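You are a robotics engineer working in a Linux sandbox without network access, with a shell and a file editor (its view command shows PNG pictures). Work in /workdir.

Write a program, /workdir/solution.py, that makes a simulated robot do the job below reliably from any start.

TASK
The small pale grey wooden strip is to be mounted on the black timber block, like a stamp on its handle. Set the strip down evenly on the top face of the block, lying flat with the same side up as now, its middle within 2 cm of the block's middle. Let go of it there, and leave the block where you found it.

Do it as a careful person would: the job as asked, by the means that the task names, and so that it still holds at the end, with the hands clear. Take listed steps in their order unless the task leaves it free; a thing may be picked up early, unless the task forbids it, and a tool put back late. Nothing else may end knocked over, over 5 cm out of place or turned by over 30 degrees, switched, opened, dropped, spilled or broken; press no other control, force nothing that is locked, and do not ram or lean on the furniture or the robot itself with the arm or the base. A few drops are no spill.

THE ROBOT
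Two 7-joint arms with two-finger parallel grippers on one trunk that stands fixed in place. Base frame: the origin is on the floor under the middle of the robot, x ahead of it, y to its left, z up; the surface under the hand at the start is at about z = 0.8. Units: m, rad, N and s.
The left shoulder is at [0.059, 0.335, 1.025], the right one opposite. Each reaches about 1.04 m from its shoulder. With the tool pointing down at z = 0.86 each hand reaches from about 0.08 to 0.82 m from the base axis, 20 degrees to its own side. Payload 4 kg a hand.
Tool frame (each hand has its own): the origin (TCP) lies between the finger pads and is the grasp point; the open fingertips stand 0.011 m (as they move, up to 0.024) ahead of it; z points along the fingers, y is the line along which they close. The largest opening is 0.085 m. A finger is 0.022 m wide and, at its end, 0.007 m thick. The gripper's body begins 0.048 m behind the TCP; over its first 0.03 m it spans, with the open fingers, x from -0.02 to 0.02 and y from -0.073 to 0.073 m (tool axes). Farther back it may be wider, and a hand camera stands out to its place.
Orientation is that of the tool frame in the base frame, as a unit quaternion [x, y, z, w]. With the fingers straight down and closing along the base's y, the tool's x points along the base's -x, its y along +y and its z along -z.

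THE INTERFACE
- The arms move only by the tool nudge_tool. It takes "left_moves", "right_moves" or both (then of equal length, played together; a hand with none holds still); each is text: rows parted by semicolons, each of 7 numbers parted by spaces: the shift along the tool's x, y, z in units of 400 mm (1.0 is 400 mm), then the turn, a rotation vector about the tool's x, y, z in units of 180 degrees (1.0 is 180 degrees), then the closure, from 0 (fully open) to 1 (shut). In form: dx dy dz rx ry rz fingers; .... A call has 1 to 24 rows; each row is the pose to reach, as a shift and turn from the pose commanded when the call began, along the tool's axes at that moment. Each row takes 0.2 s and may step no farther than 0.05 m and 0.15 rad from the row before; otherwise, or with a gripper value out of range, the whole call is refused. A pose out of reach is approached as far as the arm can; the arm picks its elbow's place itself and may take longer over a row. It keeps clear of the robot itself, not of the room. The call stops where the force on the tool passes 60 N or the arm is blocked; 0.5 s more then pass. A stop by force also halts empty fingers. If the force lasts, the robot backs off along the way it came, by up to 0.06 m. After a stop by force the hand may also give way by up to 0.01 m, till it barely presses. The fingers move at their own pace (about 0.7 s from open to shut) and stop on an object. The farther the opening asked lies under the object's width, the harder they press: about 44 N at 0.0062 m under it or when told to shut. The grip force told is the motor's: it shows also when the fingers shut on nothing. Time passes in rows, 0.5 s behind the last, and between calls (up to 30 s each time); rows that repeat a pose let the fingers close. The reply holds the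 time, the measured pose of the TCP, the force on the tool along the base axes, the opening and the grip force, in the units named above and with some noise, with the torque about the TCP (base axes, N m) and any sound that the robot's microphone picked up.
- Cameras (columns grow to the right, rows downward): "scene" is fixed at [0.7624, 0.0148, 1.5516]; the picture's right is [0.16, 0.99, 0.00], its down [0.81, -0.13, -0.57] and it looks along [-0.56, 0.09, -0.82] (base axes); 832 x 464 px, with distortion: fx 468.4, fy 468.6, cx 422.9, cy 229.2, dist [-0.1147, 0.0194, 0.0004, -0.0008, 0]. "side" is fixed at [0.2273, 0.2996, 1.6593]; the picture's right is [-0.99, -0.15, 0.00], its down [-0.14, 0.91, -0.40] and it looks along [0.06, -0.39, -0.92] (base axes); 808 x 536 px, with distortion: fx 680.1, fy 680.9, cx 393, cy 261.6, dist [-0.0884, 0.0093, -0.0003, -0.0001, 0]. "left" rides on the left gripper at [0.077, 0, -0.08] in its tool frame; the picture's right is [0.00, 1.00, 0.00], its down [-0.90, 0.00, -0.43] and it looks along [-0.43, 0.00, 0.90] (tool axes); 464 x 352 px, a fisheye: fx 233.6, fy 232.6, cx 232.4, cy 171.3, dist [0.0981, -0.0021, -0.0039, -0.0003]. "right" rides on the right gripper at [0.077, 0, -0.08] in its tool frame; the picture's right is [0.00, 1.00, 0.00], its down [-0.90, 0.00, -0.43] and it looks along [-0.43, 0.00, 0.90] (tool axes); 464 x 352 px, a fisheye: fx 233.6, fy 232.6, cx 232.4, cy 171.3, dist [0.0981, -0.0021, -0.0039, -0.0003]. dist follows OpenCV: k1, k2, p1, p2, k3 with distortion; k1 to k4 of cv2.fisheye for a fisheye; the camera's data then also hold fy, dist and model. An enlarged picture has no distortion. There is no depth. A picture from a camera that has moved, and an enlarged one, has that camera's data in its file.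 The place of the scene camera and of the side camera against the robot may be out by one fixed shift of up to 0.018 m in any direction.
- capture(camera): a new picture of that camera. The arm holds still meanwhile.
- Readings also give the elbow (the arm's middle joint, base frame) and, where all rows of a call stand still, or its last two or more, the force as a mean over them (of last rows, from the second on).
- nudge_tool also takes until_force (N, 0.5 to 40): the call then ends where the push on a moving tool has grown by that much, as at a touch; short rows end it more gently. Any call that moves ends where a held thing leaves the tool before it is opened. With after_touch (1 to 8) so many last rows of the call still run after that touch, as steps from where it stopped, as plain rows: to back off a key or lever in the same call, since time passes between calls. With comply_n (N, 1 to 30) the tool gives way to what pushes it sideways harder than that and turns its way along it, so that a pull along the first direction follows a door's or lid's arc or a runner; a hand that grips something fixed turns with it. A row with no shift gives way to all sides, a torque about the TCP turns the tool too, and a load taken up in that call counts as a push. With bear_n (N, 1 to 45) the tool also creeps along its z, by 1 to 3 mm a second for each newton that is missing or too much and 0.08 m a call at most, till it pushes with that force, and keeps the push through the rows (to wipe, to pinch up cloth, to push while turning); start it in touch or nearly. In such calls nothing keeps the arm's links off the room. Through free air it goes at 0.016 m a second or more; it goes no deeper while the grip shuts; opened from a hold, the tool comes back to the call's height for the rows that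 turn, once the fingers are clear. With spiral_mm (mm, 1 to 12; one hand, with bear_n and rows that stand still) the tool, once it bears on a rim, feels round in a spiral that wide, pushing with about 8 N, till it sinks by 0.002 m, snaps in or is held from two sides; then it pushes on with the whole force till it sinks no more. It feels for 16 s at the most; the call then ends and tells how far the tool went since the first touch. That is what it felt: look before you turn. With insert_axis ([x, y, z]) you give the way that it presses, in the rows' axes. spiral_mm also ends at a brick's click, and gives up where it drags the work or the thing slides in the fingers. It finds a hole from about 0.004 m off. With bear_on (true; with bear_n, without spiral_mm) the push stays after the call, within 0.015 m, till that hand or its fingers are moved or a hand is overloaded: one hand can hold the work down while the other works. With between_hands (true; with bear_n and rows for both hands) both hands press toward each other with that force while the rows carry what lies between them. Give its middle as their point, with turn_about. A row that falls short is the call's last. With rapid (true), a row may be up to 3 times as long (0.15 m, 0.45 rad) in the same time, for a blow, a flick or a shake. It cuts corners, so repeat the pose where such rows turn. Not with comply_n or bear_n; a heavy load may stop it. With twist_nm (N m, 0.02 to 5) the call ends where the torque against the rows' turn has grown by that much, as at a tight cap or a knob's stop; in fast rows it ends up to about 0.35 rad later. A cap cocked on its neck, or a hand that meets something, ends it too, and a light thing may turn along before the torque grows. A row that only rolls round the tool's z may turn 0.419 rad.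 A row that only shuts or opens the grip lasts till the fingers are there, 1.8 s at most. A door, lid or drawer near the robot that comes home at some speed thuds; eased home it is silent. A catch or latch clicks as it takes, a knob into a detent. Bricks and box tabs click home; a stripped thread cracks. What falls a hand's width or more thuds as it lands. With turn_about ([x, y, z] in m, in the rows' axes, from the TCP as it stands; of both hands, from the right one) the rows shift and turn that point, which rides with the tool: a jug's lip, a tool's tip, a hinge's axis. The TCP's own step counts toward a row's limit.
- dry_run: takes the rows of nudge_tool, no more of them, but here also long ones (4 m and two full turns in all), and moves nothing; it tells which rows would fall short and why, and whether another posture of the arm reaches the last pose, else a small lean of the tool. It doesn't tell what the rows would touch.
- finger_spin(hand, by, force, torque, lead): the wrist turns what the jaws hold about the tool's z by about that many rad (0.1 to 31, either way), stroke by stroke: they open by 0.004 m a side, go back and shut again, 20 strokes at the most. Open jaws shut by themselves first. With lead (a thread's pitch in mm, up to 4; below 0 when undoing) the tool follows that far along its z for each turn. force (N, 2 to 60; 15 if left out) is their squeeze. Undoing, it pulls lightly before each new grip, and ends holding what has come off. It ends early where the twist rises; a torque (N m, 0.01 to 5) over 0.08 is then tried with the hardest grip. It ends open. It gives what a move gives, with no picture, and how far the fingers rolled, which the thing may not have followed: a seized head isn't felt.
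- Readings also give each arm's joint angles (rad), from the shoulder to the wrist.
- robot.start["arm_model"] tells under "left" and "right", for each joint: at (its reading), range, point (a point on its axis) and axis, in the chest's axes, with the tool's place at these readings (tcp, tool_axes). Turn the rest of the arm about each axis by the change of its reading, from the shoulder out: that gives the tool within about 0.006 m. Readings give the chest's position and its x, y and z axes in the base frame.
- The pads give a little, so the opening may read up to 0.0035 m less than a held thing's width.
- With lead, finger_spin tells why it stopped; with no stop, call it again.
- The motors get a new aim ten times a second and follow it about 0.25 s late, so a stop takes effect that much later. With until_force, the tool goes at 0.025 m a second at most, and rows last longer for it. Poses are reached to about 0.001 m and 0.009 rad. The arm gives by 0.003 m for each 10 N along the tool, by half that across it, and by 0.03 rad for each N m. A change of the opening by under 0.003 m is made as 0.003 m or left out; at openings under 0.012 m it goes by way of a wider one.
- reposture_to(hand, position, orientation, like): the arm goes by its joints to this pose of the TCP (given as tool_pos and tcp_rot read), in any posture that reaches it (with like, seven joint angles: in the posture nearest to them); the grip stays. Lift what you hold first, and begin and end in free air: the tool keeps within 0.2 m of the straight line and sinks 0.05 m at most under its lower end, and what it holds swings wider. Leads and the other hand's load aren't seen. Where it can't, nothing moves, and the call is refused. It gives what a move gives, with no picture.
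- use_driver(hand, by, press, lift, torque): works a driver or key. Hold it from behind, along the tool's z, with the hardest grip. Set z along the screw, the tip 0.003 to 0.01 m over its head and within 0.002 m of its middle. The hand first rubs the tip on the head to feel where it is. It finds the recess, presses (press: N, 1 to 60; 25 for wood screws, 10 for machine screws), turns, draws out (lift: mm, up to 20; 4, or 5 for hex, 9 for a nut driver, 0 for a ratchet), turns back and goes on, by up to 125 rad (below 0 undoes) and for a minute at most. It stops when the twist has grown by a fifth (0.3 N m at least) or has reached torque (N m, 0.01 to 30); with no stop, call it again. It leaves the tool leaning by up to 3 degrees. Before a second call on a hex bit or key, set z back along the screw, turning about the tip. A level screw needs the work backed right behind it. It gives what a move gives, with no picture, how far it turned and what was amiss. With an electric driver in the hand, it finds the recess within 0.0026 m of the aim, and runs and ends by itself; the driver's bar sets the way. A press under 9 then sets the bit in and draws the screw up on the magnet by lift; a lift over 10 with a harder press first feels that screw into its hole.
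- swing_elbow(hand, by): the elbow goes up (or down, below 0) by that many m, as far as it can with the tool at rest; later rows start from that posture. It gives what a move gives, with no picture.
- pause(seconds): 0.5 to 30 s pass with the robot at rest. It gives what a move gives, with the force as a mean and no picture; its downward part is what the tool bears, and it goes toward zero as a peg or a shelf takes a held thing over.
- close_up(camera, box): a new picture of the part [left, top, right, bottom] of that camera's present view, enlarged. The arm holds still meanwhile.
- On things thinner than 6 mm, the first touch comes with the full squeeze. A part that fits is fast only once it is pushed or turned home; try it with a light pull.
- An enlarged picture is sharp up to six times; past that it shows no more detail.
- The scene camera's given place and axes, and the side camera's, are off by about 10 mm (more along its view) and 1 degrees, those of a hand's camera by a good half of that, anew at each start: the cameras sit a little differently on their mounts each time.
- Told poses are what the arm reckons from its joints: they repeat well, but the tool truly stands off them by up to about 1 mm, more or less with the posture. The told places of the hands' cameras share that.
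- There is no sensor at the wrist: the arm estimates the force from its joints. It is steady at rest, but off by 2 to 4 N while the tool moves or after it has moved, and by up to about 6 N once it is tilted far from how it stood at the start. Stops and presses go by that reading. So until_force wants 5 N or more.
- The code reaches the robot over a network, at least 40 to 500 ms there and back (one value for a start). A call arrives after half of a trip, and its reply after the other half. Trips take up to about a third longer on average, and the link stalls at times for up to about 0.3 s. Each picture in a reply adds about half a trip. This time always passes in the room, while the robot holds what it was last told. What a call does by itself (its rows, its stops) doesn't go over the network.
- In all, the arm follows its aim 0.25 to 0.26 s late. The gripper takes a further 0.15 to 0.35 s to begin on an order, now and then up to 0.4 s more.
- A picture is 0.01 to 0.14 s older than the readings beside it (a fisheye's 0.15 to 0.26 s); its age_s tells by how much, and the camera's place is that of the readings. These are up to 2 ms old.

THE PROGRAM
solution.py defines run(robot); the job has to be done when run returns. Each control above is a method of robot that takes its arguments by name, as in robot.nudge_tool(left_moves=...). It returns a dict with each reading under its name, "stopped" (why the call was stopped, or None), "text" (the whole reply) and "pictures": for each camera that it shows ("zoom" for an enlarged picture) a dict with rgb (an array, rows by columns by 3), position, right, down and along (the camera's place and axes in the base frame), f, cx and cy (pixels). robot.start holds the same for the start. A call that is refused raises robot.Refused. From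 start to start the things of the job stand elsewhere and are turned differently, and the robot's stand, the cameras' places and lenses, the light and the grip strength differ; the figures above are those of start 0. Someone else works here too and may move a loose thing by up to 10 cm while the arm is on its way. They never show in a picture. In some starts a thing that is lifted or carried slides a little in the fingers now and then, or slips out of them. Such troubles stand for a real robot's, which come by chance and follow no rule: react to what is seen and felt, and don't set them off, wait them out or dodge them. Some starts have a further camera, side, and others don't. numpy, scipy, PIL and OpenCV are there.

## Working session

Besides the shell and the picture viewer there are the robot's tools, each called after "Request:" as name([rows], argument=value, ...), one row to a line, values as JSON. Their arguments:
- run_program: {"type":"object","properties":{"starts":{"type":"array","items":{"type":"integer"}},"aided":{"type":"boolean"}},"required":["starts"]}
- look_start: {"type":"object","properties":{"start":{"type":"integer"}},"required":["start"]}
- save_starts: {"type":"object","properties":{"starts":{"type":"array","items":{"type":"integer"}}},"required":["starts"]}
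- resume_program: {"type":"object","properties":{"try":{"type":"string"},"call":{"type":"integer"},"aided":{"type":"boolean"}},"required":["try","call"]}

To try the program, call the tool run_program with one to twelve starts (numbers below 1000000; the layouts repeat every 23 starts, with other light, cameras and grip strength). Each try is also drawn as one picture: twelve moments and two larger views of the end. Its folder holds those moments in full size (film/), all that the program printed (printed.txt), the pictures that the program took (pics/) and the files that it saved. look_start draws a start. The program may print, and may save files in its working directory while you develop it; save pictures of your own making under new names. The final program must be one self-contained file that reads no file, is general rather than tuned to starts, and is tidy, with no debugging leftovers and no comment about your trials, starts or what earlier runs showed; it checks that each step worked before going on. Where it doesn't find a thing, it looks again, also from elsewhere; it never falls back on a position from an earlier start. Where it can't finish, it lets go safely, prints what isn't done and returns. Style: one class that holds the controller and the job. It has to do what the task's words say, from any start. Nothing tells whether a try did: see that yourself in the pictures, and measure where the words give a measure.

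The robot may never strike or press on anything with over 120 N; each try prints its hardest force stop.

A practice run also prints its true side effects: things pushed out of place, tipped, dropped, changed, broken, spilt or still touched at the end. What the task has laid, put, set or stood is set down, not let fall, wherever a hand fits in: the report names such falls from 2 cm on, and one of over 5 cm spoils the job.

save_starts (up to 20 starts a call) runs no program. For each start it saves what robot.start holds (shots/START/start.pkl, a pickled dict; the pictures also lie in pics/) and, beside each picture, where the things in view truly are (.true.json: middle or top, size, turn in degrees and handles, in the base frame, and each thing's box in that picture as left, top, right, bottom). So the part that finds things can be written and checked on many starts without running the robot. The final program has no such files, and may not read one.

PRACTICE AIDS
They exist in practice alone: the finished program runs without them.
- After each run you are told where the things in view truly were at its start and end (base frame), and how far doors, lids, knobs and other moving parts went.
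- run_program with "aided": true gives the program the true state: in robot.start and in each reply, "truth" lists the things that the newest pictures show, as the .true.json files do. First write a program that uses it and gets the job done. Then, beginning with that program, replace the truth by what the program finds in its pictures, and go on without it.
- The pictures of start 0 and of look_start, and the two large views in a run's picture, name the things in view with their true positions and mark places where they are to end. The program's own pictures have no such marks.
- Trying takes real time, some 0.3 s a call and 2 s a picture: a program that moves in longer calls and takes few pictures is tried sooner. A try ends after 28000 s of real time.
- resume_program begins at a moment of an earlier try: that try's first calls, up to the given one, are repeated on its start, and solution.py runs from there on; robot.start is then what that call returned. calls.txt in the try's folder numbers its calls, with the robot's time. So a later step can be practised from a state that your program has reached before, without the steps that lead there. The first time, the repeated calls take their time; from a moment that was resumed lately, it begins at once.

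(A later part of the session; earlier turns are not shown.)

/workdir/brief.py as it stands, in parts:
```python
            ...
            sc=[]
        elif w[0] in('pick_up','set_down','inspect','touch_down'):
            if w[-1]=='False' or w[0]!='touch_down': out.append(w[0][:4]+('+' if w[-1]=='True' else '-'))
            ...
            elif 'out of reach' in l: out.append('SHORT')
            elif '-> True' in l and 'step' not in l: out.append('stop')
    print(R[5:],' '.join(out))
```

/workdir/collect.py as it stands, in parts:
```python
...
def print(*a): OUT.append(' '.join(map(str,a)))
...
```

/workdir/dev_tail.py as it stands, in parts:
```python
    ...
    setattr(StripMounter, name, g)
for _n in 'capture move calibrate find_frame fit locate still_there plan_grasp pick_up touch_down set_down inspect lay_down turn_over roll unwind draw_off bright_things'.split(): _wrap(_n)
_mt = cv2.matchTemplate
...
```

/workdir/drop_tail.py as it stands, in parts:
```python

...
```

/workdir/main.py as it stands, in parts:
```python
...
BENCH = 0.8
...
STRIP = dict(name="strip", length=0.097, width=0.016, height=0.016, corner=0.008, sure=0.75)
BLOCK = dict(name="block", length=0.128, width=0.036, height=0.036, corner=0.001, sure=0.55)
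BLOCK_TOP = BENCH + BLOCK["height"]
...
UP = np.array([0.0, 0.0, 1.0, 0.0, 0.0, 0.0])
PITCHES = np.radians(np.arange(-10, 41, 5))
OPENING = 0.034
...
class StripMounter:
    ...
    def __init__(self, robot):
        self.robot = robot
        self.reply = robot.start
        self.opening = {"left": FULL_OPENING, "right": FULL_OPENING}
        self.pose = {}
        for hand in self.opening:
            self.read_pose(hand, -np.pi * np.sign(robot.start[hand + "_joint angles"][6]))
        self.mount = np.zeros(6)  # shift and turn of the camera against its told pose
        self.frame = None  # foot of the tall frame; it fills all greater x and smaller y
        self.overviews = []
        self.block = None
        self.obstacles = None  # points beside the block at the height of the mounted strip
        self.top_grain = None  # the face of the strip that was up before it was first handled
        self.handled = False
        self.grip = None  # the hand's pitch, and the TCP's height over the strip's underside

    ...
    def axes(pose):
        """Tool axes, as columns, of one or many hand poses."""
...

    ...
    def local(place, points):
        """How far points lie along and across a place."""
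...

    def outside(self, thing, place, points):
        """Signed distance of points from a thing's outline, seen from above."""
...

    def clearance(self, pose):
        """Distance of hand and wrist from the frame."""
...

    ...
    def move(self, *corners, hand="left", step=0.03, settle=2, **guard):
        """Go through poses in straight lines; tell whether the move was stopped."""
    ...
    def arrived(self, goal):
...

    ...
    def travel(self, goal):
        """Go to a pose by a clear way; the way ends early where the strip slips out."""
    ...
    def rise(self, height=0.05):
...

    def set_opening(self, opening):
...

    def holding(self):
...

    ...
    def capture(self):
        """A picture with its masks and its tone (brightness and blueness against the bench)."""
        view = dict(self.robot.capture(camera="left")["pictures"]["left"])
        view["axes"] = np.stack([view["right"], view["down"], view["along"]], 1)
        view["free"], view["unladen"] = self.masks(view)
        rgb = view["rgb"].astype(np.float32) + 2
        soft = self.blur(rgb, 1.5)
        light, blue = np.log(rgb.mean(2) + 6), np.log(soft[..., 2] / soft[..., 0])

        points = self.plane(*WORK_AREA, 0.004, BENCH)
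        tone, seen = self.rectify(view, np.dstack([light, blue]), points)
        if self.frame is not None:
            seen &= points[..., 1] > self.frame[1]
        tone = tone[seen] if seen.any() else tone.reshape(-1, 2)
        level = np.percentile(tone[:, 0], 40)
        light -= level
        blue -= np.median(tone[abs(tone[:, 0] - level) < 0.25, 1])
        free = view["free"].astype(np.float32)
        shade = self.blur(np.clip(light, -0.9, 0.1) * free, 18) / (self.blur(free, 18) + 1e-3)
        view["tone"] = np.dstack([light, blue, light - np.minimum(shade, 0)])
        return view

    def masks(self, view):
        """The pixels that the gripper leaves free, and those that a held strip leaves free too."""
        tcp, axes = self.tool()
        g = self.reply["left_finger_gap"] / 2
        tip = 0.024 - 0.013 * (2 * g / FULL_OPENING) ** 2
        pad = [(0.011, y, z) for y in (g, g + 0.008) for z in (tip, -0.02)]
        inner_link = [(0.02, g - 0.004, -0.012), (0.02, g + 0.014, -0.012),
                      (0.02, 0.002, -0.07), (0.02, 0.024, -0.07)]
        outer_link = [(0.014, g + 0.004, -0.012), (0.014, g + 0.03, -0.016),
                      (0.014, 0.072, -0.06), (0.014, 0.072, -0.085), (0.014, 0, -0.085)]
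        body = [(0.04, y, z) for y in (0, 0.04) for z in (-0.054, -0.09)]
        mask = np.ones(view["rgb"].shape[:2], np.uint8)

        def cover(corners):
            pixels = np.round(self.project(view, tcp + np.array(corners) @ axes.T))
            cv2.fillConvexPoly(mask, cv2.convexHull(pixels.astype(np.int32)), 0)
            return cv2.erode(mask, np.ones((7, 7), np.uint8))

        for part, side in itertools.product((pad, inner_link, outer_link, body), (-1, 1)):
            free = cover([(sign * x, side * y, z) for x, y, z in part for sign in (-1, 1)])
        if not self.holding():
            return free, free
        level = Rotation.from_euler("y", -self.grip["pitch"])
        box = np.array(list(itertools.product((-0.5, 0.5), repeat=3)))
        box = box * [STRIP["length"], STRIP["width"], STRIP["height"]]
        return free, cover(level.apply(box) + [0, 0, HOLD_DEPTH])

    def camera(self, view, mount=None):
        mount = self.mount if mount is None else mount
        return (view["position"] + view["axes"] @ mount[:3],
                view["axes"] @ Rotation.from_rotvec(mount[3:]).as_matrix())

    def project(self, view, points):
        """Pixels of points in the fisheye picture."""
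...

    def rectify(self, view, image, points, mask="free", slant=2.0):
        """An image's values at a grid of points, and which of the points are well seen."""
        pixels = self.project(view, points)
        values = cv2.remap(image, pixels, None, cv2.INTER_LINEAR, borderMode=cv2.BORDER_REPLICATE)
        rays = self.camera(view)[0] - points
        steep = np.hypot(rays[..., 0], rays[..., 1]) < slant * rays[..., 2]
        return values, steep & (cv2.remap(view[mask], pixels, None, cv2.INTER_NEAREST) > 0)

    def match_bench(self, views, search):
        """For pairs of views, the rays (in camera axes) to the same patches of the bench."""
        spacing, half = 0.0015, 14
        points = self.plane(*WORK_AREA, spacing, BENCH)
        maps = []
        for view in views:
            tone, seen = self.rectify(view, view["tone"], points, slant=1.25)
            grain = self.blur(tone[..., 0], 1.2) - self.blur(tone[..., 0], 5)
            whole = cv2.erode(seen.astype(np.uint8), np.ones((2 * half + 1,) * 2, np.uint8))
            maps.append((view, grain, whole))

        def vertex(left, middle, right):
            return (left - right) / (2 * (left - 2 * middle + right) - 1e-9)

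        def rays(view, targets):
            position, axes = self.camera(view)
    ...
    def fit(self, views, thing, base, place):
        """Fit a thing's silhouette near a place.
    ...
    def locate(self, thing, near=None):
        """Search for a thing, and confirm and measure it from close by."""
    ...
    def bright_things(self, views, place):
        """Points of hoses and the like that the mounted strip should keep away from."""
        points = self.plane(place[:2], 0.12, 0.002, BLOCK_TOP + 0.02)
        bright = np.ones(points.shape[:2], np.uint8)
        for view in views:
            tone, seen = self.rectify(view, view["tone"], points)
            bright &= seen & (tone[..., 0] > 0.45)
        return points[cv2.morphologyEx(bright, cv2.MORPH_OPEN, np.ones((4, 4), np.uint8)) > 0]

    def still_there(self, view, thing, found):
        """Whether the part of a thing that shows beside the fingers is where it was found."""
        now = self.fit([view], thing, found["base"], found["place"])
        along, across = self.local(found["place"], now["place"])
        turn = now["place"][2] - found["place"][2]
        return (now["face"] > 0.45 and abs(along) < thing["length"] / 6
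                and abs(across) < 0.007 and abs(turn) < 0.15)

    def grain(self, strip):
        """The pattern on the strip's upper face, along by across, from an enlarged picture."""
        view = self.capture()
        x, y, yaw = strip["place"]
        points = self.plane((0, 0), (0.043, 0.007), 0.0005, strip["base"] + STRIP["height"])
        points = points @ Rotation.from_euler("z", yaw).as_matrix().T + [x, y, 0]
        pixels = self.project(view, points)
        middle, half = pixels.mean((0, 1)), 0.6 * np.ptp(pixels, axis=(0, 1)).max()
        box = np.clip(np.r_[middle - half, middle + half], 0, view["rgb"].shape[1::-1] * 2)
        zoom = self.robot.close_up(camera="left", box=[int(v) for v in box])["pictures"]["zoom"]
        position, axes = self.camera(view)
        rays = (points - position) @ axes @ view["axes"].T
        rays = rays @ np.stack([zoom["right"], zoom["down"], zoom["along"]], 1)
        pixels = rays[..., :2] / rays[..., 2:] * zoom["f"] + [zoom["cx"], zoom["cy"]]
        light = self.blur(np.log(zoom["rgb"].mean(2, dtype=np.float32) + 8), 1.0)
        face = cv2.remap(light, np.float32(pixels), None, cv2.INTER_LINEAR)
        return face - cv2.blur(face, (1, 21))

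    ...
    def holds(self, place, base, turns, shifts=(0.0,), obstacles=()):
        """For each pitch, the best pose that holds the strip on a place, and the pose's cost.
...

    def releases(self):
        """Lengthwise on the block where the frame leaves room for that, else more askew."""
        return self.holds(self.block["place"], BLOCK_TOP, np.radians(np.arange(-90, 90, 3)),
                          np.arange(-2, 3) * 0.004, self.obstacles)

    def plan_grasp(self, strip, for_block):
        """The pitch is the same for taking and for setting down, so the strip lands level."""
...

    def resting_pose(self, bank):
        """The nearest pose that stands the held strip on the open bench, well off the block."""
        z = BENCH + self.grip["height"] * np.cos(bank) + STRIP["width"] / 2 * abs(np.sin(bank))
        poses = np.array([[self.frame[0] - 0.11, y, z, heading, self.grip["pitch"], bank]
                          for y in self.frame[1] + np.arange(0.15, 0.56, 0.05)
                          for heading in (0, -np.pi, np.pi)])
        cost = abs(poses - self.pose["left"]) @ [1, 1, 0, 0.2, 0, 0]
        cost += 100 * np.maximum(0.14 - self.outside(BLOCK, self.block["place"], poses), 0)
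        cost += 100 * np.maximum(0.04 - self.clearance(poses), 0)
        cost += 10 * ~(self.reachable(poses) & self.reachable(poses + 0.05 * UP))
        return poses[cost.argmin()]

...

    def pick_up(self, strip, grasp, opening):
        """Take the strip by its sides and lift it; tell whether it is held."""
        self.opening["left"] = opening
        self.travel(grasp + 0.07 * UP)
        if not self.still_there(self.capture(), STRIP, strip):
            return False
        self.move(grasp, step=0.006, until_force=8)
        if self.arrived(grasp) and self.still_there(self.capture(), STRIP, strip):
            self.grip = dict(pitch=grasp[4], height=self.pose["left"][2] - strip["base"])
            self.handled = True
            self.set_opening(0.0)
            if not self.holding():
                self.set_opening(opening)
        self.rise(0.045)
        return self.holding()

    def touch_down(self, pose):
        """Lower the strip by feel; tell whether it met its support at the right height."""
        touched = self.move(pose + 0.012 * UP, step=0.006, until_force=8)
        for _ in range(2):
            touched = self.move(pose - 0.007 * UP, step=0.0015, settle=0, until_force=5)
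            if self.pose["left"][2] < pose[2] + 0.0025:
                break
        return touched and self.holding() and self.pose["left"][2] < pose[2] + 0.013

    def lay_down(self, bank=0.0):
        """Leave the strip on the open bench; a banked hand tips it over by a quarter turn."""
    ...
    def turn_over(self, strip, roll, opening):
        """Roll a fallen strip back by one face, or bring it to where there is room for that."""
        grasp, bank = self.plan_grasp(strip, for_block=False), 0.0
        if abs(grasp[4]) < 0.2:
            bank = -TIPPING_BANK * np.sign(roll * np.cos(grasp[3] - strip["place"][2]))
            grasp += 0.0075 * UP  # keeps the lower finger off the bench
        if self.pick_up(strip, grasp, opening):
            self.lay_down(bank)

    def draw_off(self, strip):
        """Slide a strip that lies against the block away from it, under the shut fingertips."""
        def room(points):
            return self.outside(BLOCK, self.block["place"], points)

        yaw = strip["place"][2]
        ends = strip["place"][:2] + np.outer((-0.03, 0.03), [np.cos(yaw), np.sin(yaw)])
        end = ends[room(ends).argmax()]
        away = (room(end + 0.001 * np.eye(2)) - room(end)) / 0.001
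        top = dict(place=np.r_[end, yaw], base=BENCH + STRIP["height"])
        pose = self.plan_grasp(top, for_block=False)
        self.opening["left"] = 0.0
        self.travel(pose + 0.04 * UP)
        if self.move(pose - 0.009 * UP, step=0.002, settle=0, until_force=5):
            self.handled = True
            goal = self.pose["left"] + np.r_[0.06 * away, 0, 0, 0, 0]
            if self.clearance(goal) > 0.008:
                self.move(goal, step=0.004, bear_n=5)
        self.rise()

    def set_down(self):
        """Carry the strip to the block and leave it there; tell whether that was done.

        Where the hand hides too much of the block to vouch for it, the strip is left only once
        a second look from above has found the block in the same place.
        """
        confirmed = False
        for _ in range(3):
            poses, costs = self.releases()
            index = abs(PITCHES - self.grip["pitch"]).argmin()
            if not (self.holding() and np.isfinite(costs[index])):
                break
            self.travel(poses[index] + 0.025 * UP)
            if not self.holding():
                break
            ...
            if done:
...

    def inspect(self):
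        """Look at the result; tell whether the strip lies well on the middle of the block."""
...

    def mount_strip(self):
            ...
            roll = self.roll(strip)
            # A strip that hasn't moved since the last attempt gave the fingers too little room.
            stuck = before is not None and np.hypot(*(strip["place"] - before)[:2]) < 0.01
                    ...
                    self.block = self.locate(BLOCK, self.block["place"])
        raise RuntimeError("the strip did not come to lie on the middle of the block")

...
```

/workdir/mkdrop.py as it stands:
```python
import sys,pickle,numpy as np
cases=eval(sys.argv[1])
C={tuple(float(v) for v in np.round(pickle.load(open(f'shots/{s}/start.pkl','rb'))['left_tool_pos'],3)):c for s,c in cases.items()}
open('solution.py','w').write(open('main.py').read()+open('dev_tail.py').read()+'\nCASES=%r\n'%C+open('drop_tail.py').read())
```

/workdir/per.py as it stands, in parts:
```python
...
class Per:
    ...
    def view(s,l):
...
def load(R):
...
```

```bash
cd /workdir && python3 - <<'E'
s=open('main.py').read()
def rep(a,b,n=1):
    global s
    assert s.count(a)==n,(s.count(a),a)
    s=s.replace(a,b)
def between(a,b): return s[s.index(a):s.index(b)]
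rep(between('    def pick_up(self','    def touch_down'),'''    def pick_up(self, strip, grasp, opening, watch=True):
        """Take the strip by its sides and lift it; tell whether it is held."""
        def in_place():
            return not watch or self.still_there(self.capture(), STRIP, strip)

        self.opening["left"] = opening
        self.travel(grasp + 0.07 * UP)
        if not in_place():
            return False
        self.move(grasp, step=0.006, until_force=8)
        if self.arrived(grasp) and in_place():
            self.grip = dict(pitch=grasp[4], height=self.pose["left"][2] - strip["base"])
            self.handled = True
            self.set_opening(0.0)
            if not self.holding():
                self.set_opening(opening)
        self.rise(0.045)
        return self.holding()

''')
rep(between('    def draw_off(self','    def set_down'),'''    def draw_off(self, strip):
        """Get a strip that lies against the block away from it, by its freer end.

        Where no finger fits in beside that end, the shut fingertips slide it along the bench.
        """
        def room(points):
            return self.outside(BLOCK, self.block["place"], points)

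        yaw = strip["place"][2]
        ends = strip["place"][:2] + np.outer((-0.03, 0.03), [np.cos(yaw), np.sin(yaw)])
        xy = ends[room(ends).argmax()]
        end = dict(place=np.r_[xy, yaw], base=BENCH)
        pose = self.plan_grasp(end, for_block=False)
        if room(xy) > 0.03:
            if self.pick_up(end, pose, OPENING, watch=False):
                self.lay_down()
            return
        self.opening["left"] = 0.0
        self.travel(pose + 0.07 * UP)
        if self.move(pose + 0.007 * UP, step=0.003, settle=0, until_force=5):
            self.handled = True
            away = (room(xy + 0.001 * np.eye(2)) - room(xy)) / 0.001
            goal = self.pose["left"] + np.r_[0.06 * away, 0, 0, 0, 0]
            if self.clearance(goal) > 0.008:
                self.move(goal, step=0.004, bear_n=5)
        self.rise()

''')
open('main.py','w').write(s)
E
python3 mkdrop.py "{3:(0.0,0.034,1.57,0,0.0), 10:(-0.075,0.0,0.2,0,0.0), 8:(0.0,0.024,0.5,0,0.0), 4:(0.03,0.0,0.9,0,0.005)}"; python3 -c "import solution"; awk '/^pick_up.*True/{f=1} f' runs/019_start10/log.txt | grep -B1 '^still_there.*block' | cut -c1-200; grep -B6 -m1 '^pick_up' runs/019_start10/log.txt | sed -E 's/^move \[.*\] -> (True|False)/\1/; s/ +/ /g'| cut -c1-200
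```

```text
fit [[pic45] block 0.800 [ 0.4544 -0.1013  1.8929]] -> {place=[ 0.4512 -0.0864  1.8867] base=0.800 face=0.35050544 match=0.1374546}
still_there [pic45 block {place=[ 0.4544 -0.1013  1.8929] base=0.800 face=0.97806144 match=0.89790875}] -> False
False at [ 0.3798 0.136 0.8975 0.2125 0.002 -0.0002] t=38.1 gap=0.0335 F=[-0.7, 1.1, -0.6] 
capture [] -> pic7
fit [[pic7] strip 0.800 [0.3799 0.1352 0.2163]] -> {place=[0.3798 0.1349 0.2171] base=0.800 face=0.983 match=0.948}
still_there [pic7 strip {place=[0.3799 0.1352 0.2163] base=0.800 face=0.983 match=0.944}] -> True
True at [0.3801 0.1347 0.8331 0.2224 0.0002 0.002 ] t=42.7 gap=0.0335 F=[1.3, -1.1, -1.1] stopped in row 13 (left hand): the force on the tool changed by as much as was asked; the 
False at [ 0.3802 0.1346 0.8783 0.2224 0.002 -0.0002] t=44.8 gap=0.0335 F=[0.3, 0.8, -2.5] 
pick_up [{place=[0.3799 0.1352 0.2163] base=0.800 face=0.983 match=0.944} [0.3799 0.1352 0.827 0.2163 0. 0. ] 0.034] -> False
```

Request:
run_program(starts=[3,10,8,4])

```text
start 3: the program ran to its end; ended at 128 s after 77 calls; force stops 0; side effects: none; picture: runs/020_start3/film.png
truly, at the start (base frame, m): wooden packer middle [0.334, 0.058, 0.808], turned 90.0 degrees; timber offcut middle [0.348, -0.093, 0.818], turned -169.0 degrees; nut driver middle [0.478, 0.172, 0.816], turned 94.0 degrees; gauge coupler second cam lever middle [0.51, 0.393, 0.818], turned to 0.0 degrees (shut 0.0, open 125.0); gauge coupler first cam lever middle [0.459, 0.391, 0.818], turned to 0.0 degrees (shut 0.0, open 125.0); pump outlet clamp screw middle [0.584, -0.006, 0.855], turned to 630.0 degrees (shut 0.0, open 720.0); gauge coupler middle [0.482, 0.44, 0.827], turned -177.0 degrees; test valve lever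 middle [0.466, 0.465, 0.845], turned to 0.0 degrees (shut 0.0, open 90.0); inlet hose middle [0.753, 0.208, 0.819]; strainer hose clamp screw middle [0.737, 0.365, 0.842], turned to 630.0 degrees (shut 0.0, open 720.0); hose clamp middle [0.621, 0.467, 0.809], turned 100.0 degrees; spare clamp screw middle [0.607, 0.479, 0.809], turned to 0.0 degrees (shut 0.0, open 720.0); strainer bowl middle [0.728, 0.455, 0.875], turned 90.0 degrees; spare clamp screw middle [0.56, 0.496, 0.809], turned to 0.0 degrees (shut 0.0, open 720.0); hose clamp middle [0.572, 0.511, 0.809], turned -170.0 degrees; clamp tray middle [0.6, 0.515, 0.815], turned 90.0 degrees
truly, at the end (base frame, m): wooden packer middle [0.349, -0.093, 0.844], turned -91.0 degrees; timber offcut middle [0.348, -0.093, 0.818], turned -169.0 degrees; pump outlet clamp screw middle [0.584, -0.006, 0.855], turned to 630.0 degrees (shut 0.0, open 720.0); nut driver middle [0.478, 0.172, 0.816], turned 94.0 degrees; outlet hose middle [0.697, -0.102, 0.85]; pump wire middle [0.691, -0.132, 0.824]
truly, parts that move: gauge coupler second cam lever turns from 0 (shut) to 125 (open) degrees: 0 at the start, 0 to 0 on the way, 0 at the end; gauge coupler first cam lever turns from 0 (shut) to 125 (open) degrees: 0 at the start, 0 to 0 on the way, 0 at the end; pump outlet clamp screw turns from 0 (shut) to 720 (open) degrees: 630 at the start, 630 to 630 on the way, 630 at the end; test valve lever turns from 0 (shut) to 90 (open) degrees: 0 at the start, 0 to 0 on the way, 0 at the end; strainer hose clamp screw turns from 0 (shut) to 720 (open) degrees: 630 at the start, 630 to 630 on the way, 630 at the end; spare clamp screw turns from 0 (shut) to 720 (open) degrees: 0 at the start, 0 to 0 on the way, 0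 at the end; spare clamp screw turns from 0 (shut) to 720 (open) degrees: 0 at the start, 0 to 0 on the way, 0 at the end; gauge needle turns from 0 (shut) to 270 (open) degrees: 0 at the start, 0 to 0 on the way, 0 at the end
The strip lies on the middle of the block.

start 10: the program ran to its end; ended at 161 s after 76 calls; force stops 0; side effects: none; picture: runs/020_start10/film.png
truly, at the start (base frame, m): wooden packer middle [0.381, 0.135, 0.808], turned 90.0 degrees; timber offcut middle [0.454, -0.101, 0.818], turned 108.0 degrees; nut driver middle [0.478, 0.122, 0.816], turned 94.0 degrees; gauge coupler first cam lever middle [0.459, 0.341, 0.818], turned to 0.0 degrees (shut 0.0, open 125.0); gauge coupler second cam lever middle [0.51, 0.343, 0.818], turned to 0.0 degrees (shut 0.0, open 125.0); test valve lever middle [0.466, 0.415, 0.845], turned to 0.0 degrees (shut 0.0, open 90.0); gauge coupler middle [0.482, 0.39, 0.827], turned -177.0 degrees; pump outlet clamp screw middle [0.584, -0.056, 0.855], turned to 630.0 degrees (shut 0.0, open 720.0); spare clamp screw middle [0.56, 0.446, 0.809], turned to 0.0 degrees (shut 0.0, open 720.0); hose clamp middle [0.572, 0.461, 0.809], turned -170.0 degrees; hose clamp middle [0.621, 0.417, 0.809], turned 100.0 degrees; outlet hose middle [0.697, -0.152, 0.85]; clamp tray middle [0.6, 0.465, 0.815], turned 90.0 degrees; dust cap second cam lever middle [0.449, 0.548, 0.818], turned to -0.0 degrees (shut 0.0, open 125.0); pump wire middle [0.691, -0.182, 0.824]; dust cap first cam lever middle [0.498, 0.539, 0.818], turned to -0.0 degrees (shut 0.0, open 125.0)
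truly, at the end (base frame, m): wooden packer middle [0.455, -0.107, 0.844], turned 6.0 degrees; timber offcut middle [0.454, -0.101, 0.818], turned 108.0 degrees; pump outlet clamp screw middle [0.584, -0.056, 0.855], turned to 630.0 degrees (shut 0.0, open 720.0); nut driver middle [0.478, 0.122, 0.816], turned 94.0 degrees; outlet hose middle [0.697, -0.152, 0.85]; pump wire middle [0.691, -0.182, 0.824]; pump inlet clamp screw middle [0.745, 0.002, 0.843], turned to 630.0 degrees (shut 0.0, open 720.0); inlet hose middle [0.753, 0.158, 0.819]; gauge coupler first cam lever middle [0.459, 0.341, 0.818], turned to 0.0 degrees (shut 0.0, open 125.0); gauge coupler second cam lever middle [0.51, 0.343, 0.818], turned to 0.0 degrees (shut 0.0, open 125.0); rear clamp screw middle [0.831, -0.19, 0.83], turned to 0.0 degrees (shut 0.0, open 1980.0); gauge coupler middle [0.482, 0.39, 0.827], turned -177.0 degrees
truly, parts that move: gauge coupler first cam lever turns from 0 (shut) to 125 (open) degrees: 0 at the start, 0 to 0 on the way, 0 at the end; gauge coupler second cam lever turns from 0 (shut) to 125 (open) degrees: 0 at the start, 0 to 0 on the way, 0 at the end; test valve lever turns from 0 (shut) to 90 (open) degrees: 0 at the start, 0 to 0 on the way, 0 at the end; pump outlet clamp screw turns from 0 (shut) to 720 (open) degrees: 630 at the start, 630 to 630 on the way, 630 at the end; spare clamp screw turns from 0 (shut) to 720 (open) degrees: 0 at the start, 0 to 0 on the way, 0 at the end; dust cap second cam lever turns from 0 (shut) to 125 (open) degrees: -0 at the start, -0 to -0 on the way, -0 at the end; dust cap first cam lever turns from 0 (shut) to 125 (open) degrees: -0 at the start, -0 to -0 on the way, -0 at the end; strainer hose clamp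 screw turns from 0 (shut) to 720 (open) degrees: 630 at the start, 630 to 630 on the way, 630 at the end
The strip lies on the middle of the block.

start 8: the program ran to its end; ended at 168 s after 85 calls; force stops 0; side effects: none; picture: runs/020_start8/film.png
truly, at the start (base frame, m): wooden packer middle [0.369, -0.032, 0.808], turned 90.0 degrees; timber offcut middle [0.531, -0.005, 0.818], turned 23.0 degrees; nut driver middle [0.528, 0.172, 0.816], turned 94.0 degrees; pump outlet clamp screw middle [0.634, -0.006, 0.855], turned to 630.0 degrees (shut 0.0, open 720.0); gauge coupler first cam lever middle [0.509, 0.391, 0.818], turned to 0.0 degrees (shut 0.0, open 125.0); gauge coupler second cam lever middle [0.56, 0.393, 0.818], turned to 0.0 degrees (shut 0.0, open 125.0); gauge coupler middle [0.532, 0.44, 0.827], turned -177.0 degrees; test valve lever middle [0.516, 0.465, 0.845], turned to 0.0 degrees (shut 0.0, open 90.0); inlet hose middle [0.803, 0.208, 0.819]; outlet hose middle [0.747, -0.102, 0.85]; hose clamp middle [0.671, 0.467, 0.809], turned 100.0 degrees; spare clamp screw middle [0.657, 0.479, 0.809], turned to 0.0 degrees (shut 0.0, open 720.0); spare clamp screw middle [0.61, 0.496, 0.809], turned to 0.0 degrees (shut 0.0, open 720.0); strainer bowl middle [0.778, 0.455, 0.875], turned 90.0 degrees; pump wire middle [0.741, -0.132, 0.824]; hose clamp middle [0.622, 0.511, 0.809], turned -170.0 degrees
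truly, at the end (base frame, m): wooden packer middle [0.532, -0.005, 0.844], turned 101.0 degrees; timber offcut middle [0.531, -0.005, 0.818], turned 23.0 degrees; pump outlet clamp screw middle [0.634, -0.006, 0.855], turned to 630.0 degrees (shut 0.0, open 720.0); nut driver middle [0.527, 0.173, 0.816], turned 94.0 degrees; outlet hose middle [0.747, -0.102, 0.85]; pump inlet clamp screw middle [0.795, 0.052, 0.843], turned to 630.0 degrees (shut 0.0, open 720.0); pump wire middle [0.741, -0.132, 0.824]; inlet hose middle [0.803, 0.208, 0.819]; gauge coupler first cam lever middle [0.509, 0.391, 0.818], turned to 0.0 degrees (shut 0.0, open 125.0); gauge coupler second cam lever middle [0.56, 0.393, 0.818], turned to 0.0 degrees (shut 0.0, open 125.0); gauge coupler middle [0.532, 0.44, 0.827], turned -177.0 degrees; test valve lever middle [0.516, 0.465, 0.845], turned to 0.0 degrees (shut 0.0, open 90.0); strainer hose clamp screw middle [0.787, 0.365, 0.842], turned to 630.0 degrees (shut 0.0, open 720.0); rear clamp screw middle [0.881, -0.14, 0.83], turned to 0.0 degrees (shut 0.0, open 1980.0)
truly, parts that move: pump outlet clamp screw turns from 0 (shut) to 720 (open) degrees: 630 at the start, 630 to 630 on the way, 630 at the end; gauge coupler first cam lever turns from 0 (shut) to 125 (open) degrees: 0 at the start, 0 to 0 on the way, 0 at the end; gauge coupler second cam lever turns from 0 (shut) to 125 (open) degrees: 0 at the start, 0 to 0 on the way, 0 at the end; test valve lever turns from 0 (shut) to 90 (open) degrees: 0 at the start, 0 to 0 on the way, 0 at the end; spare clamp screw turns from 0 (shut) to 720 (open) degrees: 0 at the start, 0 to 0 on the way, 0 at the end; spare clamp screw turns from 0 (shut) to 720 (open) degrees: 0 at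 the start, 0 to 0 on the way, 0 at the end; gauge needle turns from 0 (shut) to 270 (open) degrees: 0 at the start, 0 to 0 on the way, 0 at the end; rear clamp screw turns from 0 (shut) to 1980 (open) degrees: 0 at the start, 0 to 0 on the way, 0 at the end
The strip lies on the middle of the block.

start 4: the program ran to its end; ended at 119 s after 65 calls; force stops 0; side effects: none; picture: runs/020_start4/film.png
truly, at the start (base frame, m): wooden packer middle [0.235, 0.028, 0.808], turned 90.0 degrees; timber offcut middle [0.529, -0.064, 0.818], turned 54.0 degrees; nut driver middle [0.478, 0.172, 0.816], turned 94.0 degrees; gauge coupler second cam lever middle [0.51, 0.393, 0.818], turned to 0.0 degrees (shut 0.0, open 125.0); gauge coupler first cam lever middle [0.459, 0.391, 0.818], turned to 0.0 degrees (shut 0.0, open 125.0); pump outlet clamp screw middle [0.584, -0.006, 0.855], turned to 630.0 degrees (shut 0.0, open 720.0); gauge coupler middle [0.482, 0.44, 0.827], turned -177.0 degrees; test valve lever middle [0.466, 0.465, 0.845], turned to 0.0 degrees (shut 0.0, open 90.0); inlet hose middle [0.753, 0.208, 0.819]; strainer hose clamp screw middle [0.737, 0.365, 0.842], turned to 630.0 degrees (shut 0.0, open 720.0); pump inlet clamp screw middle [0.745, 0.052, 0.843], turned to 630.0 degrees (shut 0.0, open 720.0); hose clamp middle [0.621, 0.467, 0.809], turned 100.0 degrees; spare clamp screw middle [0.607, 0.479, 0.809], turned to 0.0 degrees (shut 0.0, open 720.0); spare clamp screw middle [0.56, 0.496, 0.809], turned to 0.0 degrees (shut 0.0, open 720.0); strainer bowl middle [0.728, 0.455, 0.875], turned 90.0 degrees; hose clamp middle [0.572, 0.511, 0.809], turned -170.0 degrees
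truly, at the end (base frame, m): wooden packer middle [0.53, -0.063, 0.844], turned 132.0 degrees; timber offcut middle [0.529, -0.064, 0.818], turned 54.0 degrees; pump outlet clamp screw middle [0.584, -0.006, 0.855], turned to 630.0 degrees (shut 0.0, open 720.0); outlet hose middle [0.697, -0.102, 0.85]; pump wire middle [0.691, -0.132, 0.824]; nut driver middle [0.478, 0.172, 0.816], turned 94.0 degrees; pump inlet clamp screw middle [0.745, 0.052, 0.843], turned to 630.0 degrees (shut 0.0, open 720.0); inlet hose middle [0.753, 0.208, 0.819]; rear clamp screw middle [0.831, -0.14, 0.83], turned to 0.0 degrees (shut 0.0, open 1980.0); cam adapter middle [0.853, -0.158, 0.818], turned 85.0 degrees; gauge coupler second cam lever middle [0.51, 0.393, 0.818], turned to 0.0 degrees (shut 0.0, open 125.0); gauge coupler first cam lever middle [0.459, 0.391, 0.818], turned to 0.0 degrees (shut 0.0, open 125.0)
truly, parts that move: gauge coupler second cam lever turns from 0 (shut) to 125 (open) degrees: 0 at the start, 0 to 0 on the way, 0 at the end; gauge coupler first cam lever turns from 0 (shut) to 125 (open) degrees: 0 at the start, 0 to 0 on the way, 0 at the end; pump outlet clamp screw turns from 0 (shut) to 720 (open) degrees: 630 at the start, 630 to 630 on the way, 630 at the end; test valve lever turns from 0 (shut) to 90 (open) degrees: 0 at the start, 0 to 0 on the way, 0 at the end; strainer hose clamp screw turns from 0 (shut) to 720 (open) degrees: 630 at the start, 630 to 630 on the way, 630 at the end; pump inlet clamp screw turns from 0 (shut) to 720 (open) degrees: 630 at the start, 630 to 630 on the way, 630 at the end; spare clamp screw turns from 0 (shut) to 720 (open) degrees: 0 at the start, 0 to 0 on the way, 0 at the end; spare clamp screw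 turns from 0 (shut) to 720 (open) degrees: 0 at the start, 0 to 0 on the way, 0 at the end
The strip lies on the middle of the block.
```

```bash
cd /workdir && python3 brief.py '020_*' | cut -c1-400
```

```text
020_start10 locB locS pick+ DROP locS roll1(0.15/0.12) pick+ stop lay_down[] draw_off locS roll0(0.98/0.66) pick+ stop locB stop stop set_+ roll0(0.99/0.67) insp+
020_start3 locB locS pick- locS pick+ DROP locS roll-1(0.24/0.17) pick+ stop lay_down[] draw_off locS roll0(0.99/0.67) pick+ stop set_+ roll0(0.99/0.67) insp+
020_start4 locB locS pick- locS pick+ DROP locS roll0(0.98/0.66) pick+ stop set_+ roll0(0.99/0.65) insp+
020_start8 locB locS pick+ DROP locS roll2(0.98/0.65) pick+ stop lay_down[-0.925] locS roll1(0.93/0.85) pick+ stop lay_down[-0.925] locS roll0(0.98/0.64) pick+ stop set_+ roll0(0.97/0.65) insp+
```

```bash
cd /workdir && python3 - <<'E'
import glob,re,numpy as np
out=[]
for R in sorted(glob.glob('runs/0[0-9][0-9]_*')):
    try: L=open(R+'/log.txt').read().split('\n')
    except: continue
    for a,b in zip(L,L[1:]):
        if re.match(r'still_there \[pic\d+ block',b):
            v=[float(x) for x in re.findall(r'-?\d+\.\d*',a)]
            p,q=np.array(v[1:4]),np.array(v[4:7]); d=q-p; c,s=np.cos(p[2]),np.sin(p[2])
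            out.append('%s:%.2f/%d/%d/%d'%(R.split('start')[1],v[8],abs(c*d[0]+s*d[1])*1e3,abs(c*d[1]-s*d[0])*1e3,abs(d[2])*57))
print('start:face/along/across/deg',' '.join(out))
E
awk '/TEST/{f=1} f' runs/020_start8/log.txt | grep -E '^(locate|touch_down)' | cut -c1-130; python3 - <<'E'
import pickle,numpy as np,cv2,re
ims=[]
for R in ('019_start10','020_start10'):
    P=pickle.load(open(f'runs/{R}/dev.pkl','rb'))
    k=[int(re.match(r'still_there \[pic(\d+)',l)[1]) for l in open(f'runs/{R}/log.txt') if re.match(r'still_there \[pic\d+ block',l)][0]
    ims.append(P[k]['pic']['rgb'][40:300,100:360])
ims.append(P[k+1]['pic']['rgb'][40:300,100:360])
cv2.imwrite('v/m.png',np.clip(np.hstack(ims)[...,::-1]*1.8,0,255).astype(np.uint8))
E
```

```text
start:face/along/across/deg 38:0.90/5/0/1 41:0.83/3/0/1 47:0.95/2/0/0 49:0.92/3/0/0 50:0.85/5/1/1 51:0.81/0/0/1 52:0.88/2/0/0 53:0.59/4/0/0 54:0.97/2/0/1 55:0.65/2/0/0 56:0.00/54/11/13 57:0.61/4/0/1 24:0.96/0/0/0 46:0.75/14/0/0 48:0.65/13/2/1 53:0.53/5/0/0 9:0.86/1/0/0 10:0.35/15/1/0 6:0.93/2/1/2 10:0.40/14/0/3 3:0.91/1/0/0 4:0.90/2/0/0 8:0.93/1/0/0
locate [strip [ 0.5205  0.0175  0.9359  0.9067 -0.0026 -0.0054]] -> {place=[0.5032 0.0459 0.189 ] base=0.800 face=0.982 match=0.94
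touch_down [[ 0.374   0.097   0.8271  0.      0.     -0.925 ]] -> True
locate [strip [ 0.3743  0.1286  0.9026  0.0045  0.     -0.9264]] -> {place=[0.3762 0.0807 0.0069] base=0.800 face=0.984 match=0.94
touch_down [[ 0.374   0.097   0.8275  0.      0.     -0.925 ]] -> True
locate [strip [ 0.3737  0.1285  0.9019  0.      0.     -0.9309]] -> {place=[0.3738 0.0816 0.009 ] base=0.800 face=0.982 match=0.94
touch_down [[ 0.5307 -0.0046  0.863   0.4087  0.      0.    ]] -> True
```

View /workdir/v/m.png

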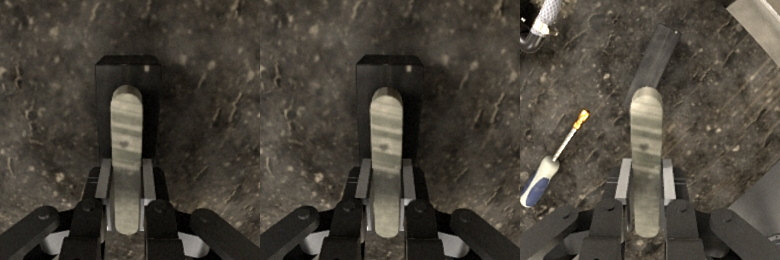

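```bash
cd /workdir && cp main.py main_v3.py && python3 - <<'E'
s=open('main.py').read()
def rep(a,b,n=1):
    global s
    assert s.count(a)==n,(s.count(a),a)
    s=s.replace(a,b)
def between(a,b): return s[s.index(a):s.index(b,s.index(a))]
rep('''        self.block = None
''','''        self.block = None
        self.block_doubted = False
''')
rep('"""A picture with its masks and its tone','"""A picture with its mask and its tone')
rep('view["free"], view["unladen"] = self.masks(view)','view["free"] = self.free_pixels(view)')
rep('''    def masks(self, view):
        """The pixels that the gripper leaves free, and those that a held strip leaves free too."""
''','''    def free_pixels(self, view):
        """The mask of what the gripper doesn't hide."""
''')
rep(between('''
        def cover(corners):''','    def camera(self'),'''        for part, side in itertools.product((pad, inner_link, outer_link, body), (-1, 1)):
            corners = np.array([(sign * x, side * y, z) for x, y, z in part for sign in (-1, 1)])
            pixels = np.round(self.project(view, tcp + corners @ axes.T))
            cv2.fillConvexPoly(mask, cv2.convexHull(pixels.astype(np.int32)), 0)
        return cv2.erode(mask, np.ones((7, 7), np.uint8))

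''')
rep('points, mask="free", slant=2.0)','points, slant=2.0)')
rep('cv2.remap(view[mask],','cv2.remap(view["free"],')
rep('''view["tone"], points,
                                  "free" if thing is STRIP else "unladen")''','''view["tone"], points)''')
rep(between('    def still_there','    def grain'),'''    def still_there(self, strip):
        """Whether the strip, seen between the fingers, lies where it was found."""
        now = self.fit([self.capture()], STRIP, strip["base"], strip["place"])
        along, across = self.local(strip["place"], now["place"])
        turn = now["place"][2] - strip["place"][2]
        return now["face"] > 0.45 and abs(along) < 0.015 and abs(across) < 0.007 and abs(turn) < 0.15

''')
rep(between('    def releases(self','    def resting_pose'),'''    def plan_grasp(self, strip, release_costs=0.0):
        """The pose in which to take the strip, and the index of its pitch."""
        poses, costs = self.holds(strip["place"], strip["base"], (0.0,))
        costs += release_costs + np.maximum(0.4 * PITCHES, -2 * PITCHES)
        if not np.isfinite(costs.min()):
            raise RuntimeError("the hand does not fit in at the strip or at the block")
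        return poses[costs.argmin()], costs.argmin()

''')
rep(between('        def in_place():','            self.grip = dict'),'''        self.opening["left"] = opening
        self.travel(grasp + 0.07 * UP)
        if watch and not self.still_there(strip):
            return False
        self.move(grasp, step=0.006, until_force=8)
        if self.arrived(grasp) and (not watch or self.still_there(strip)):
''')
rep('grasp, bank = self.plan_grasp(strip, for_block=False), 0.0','grasp, bank = self.plan_grasp(strip)[0], 0.0')
rep('pose = self.plan_grasp(end, for_block=False)','pose = self.plan_grasp(end)[0]')
rep(between('    def set_down(self','    def inspect'),'''    def transfer(self, strip, opening):
        """Move the strip on to the block; tell whether it is then seen to lie well there.

        It goes lengthwise where the frame leaves room for that, else more askew. The pitch is the
        same for taking and for setting down, so that the strip lands level.
        """
        releases, costs = self.holds(self.block["place"], BLOCK_TOP,
                                     np.radians(np.arange(-90, 90, 3)),
                                     np.arange(-2, 3) * 0.004, self.obstacles)
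        grasp, index = self.plan_grasp(strip, costs)
        if self.pick_up(strip, grasp, opening):
            self.travel(releases[index] + 0.025 * UP)
        if not self.holding():
            return False
        rests = self.touch_down(releases[index])
        if rests:
            self.set_opening(OPENING)
        self.rise()
        if self.holding():
            self.lay_down()
        self.block_doubted = not (rests and self.inspect())
        return not self.block_doubted

''')
rep(between('            # A strip that hasn','        raise RuntimeError("the strip did not come'),'''            if self.block_doubted:
                self.block, self.block_doubted = self.locate(BLOCK, self.block["place"]), False
            # A strip that the last attempt didn't move may leave the fingers too little room.
            stuck = before is not None and np.hypot(*(strip["place"] - before)[:2]) < 0.01
            before, opening = strip["place"], 0.026 if stuck else OPENING
            room = self.outside(BLOCK, self.block["place"], strip["place"])
            if 0 < room < (0.06 if stuck else 0.032):
                self.draw_off(strip)
            elif roll:
                self.turn_over(strip, roll, opening)
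            elif self.transfer(strip, opening):
                return
''')
open('main.py','w').write(s)
d=open('dev_tail.py').read().replace("touch_down set_down","touch_down transfer"); open('dev_tail.py','w').write(d)
d=open('brief.py').read().replace("'set_down',","").replace("            elif '-> True' in l and 'step' not in l: out.append('stop')\n","            elif 'passed its limit' in l: out.append('FORCE')\n"); open('brief.py','w').write(d)
E
cat main.py dev_tail.py > solution.py; python3 -c "import solution"; python3 -m pyflakes main.py 2>/dev/null; awk 'length>100{print FILENAME": "FNR}' main.py; wc -l main.py
```

```text
main.py: 545
795 main.py
```

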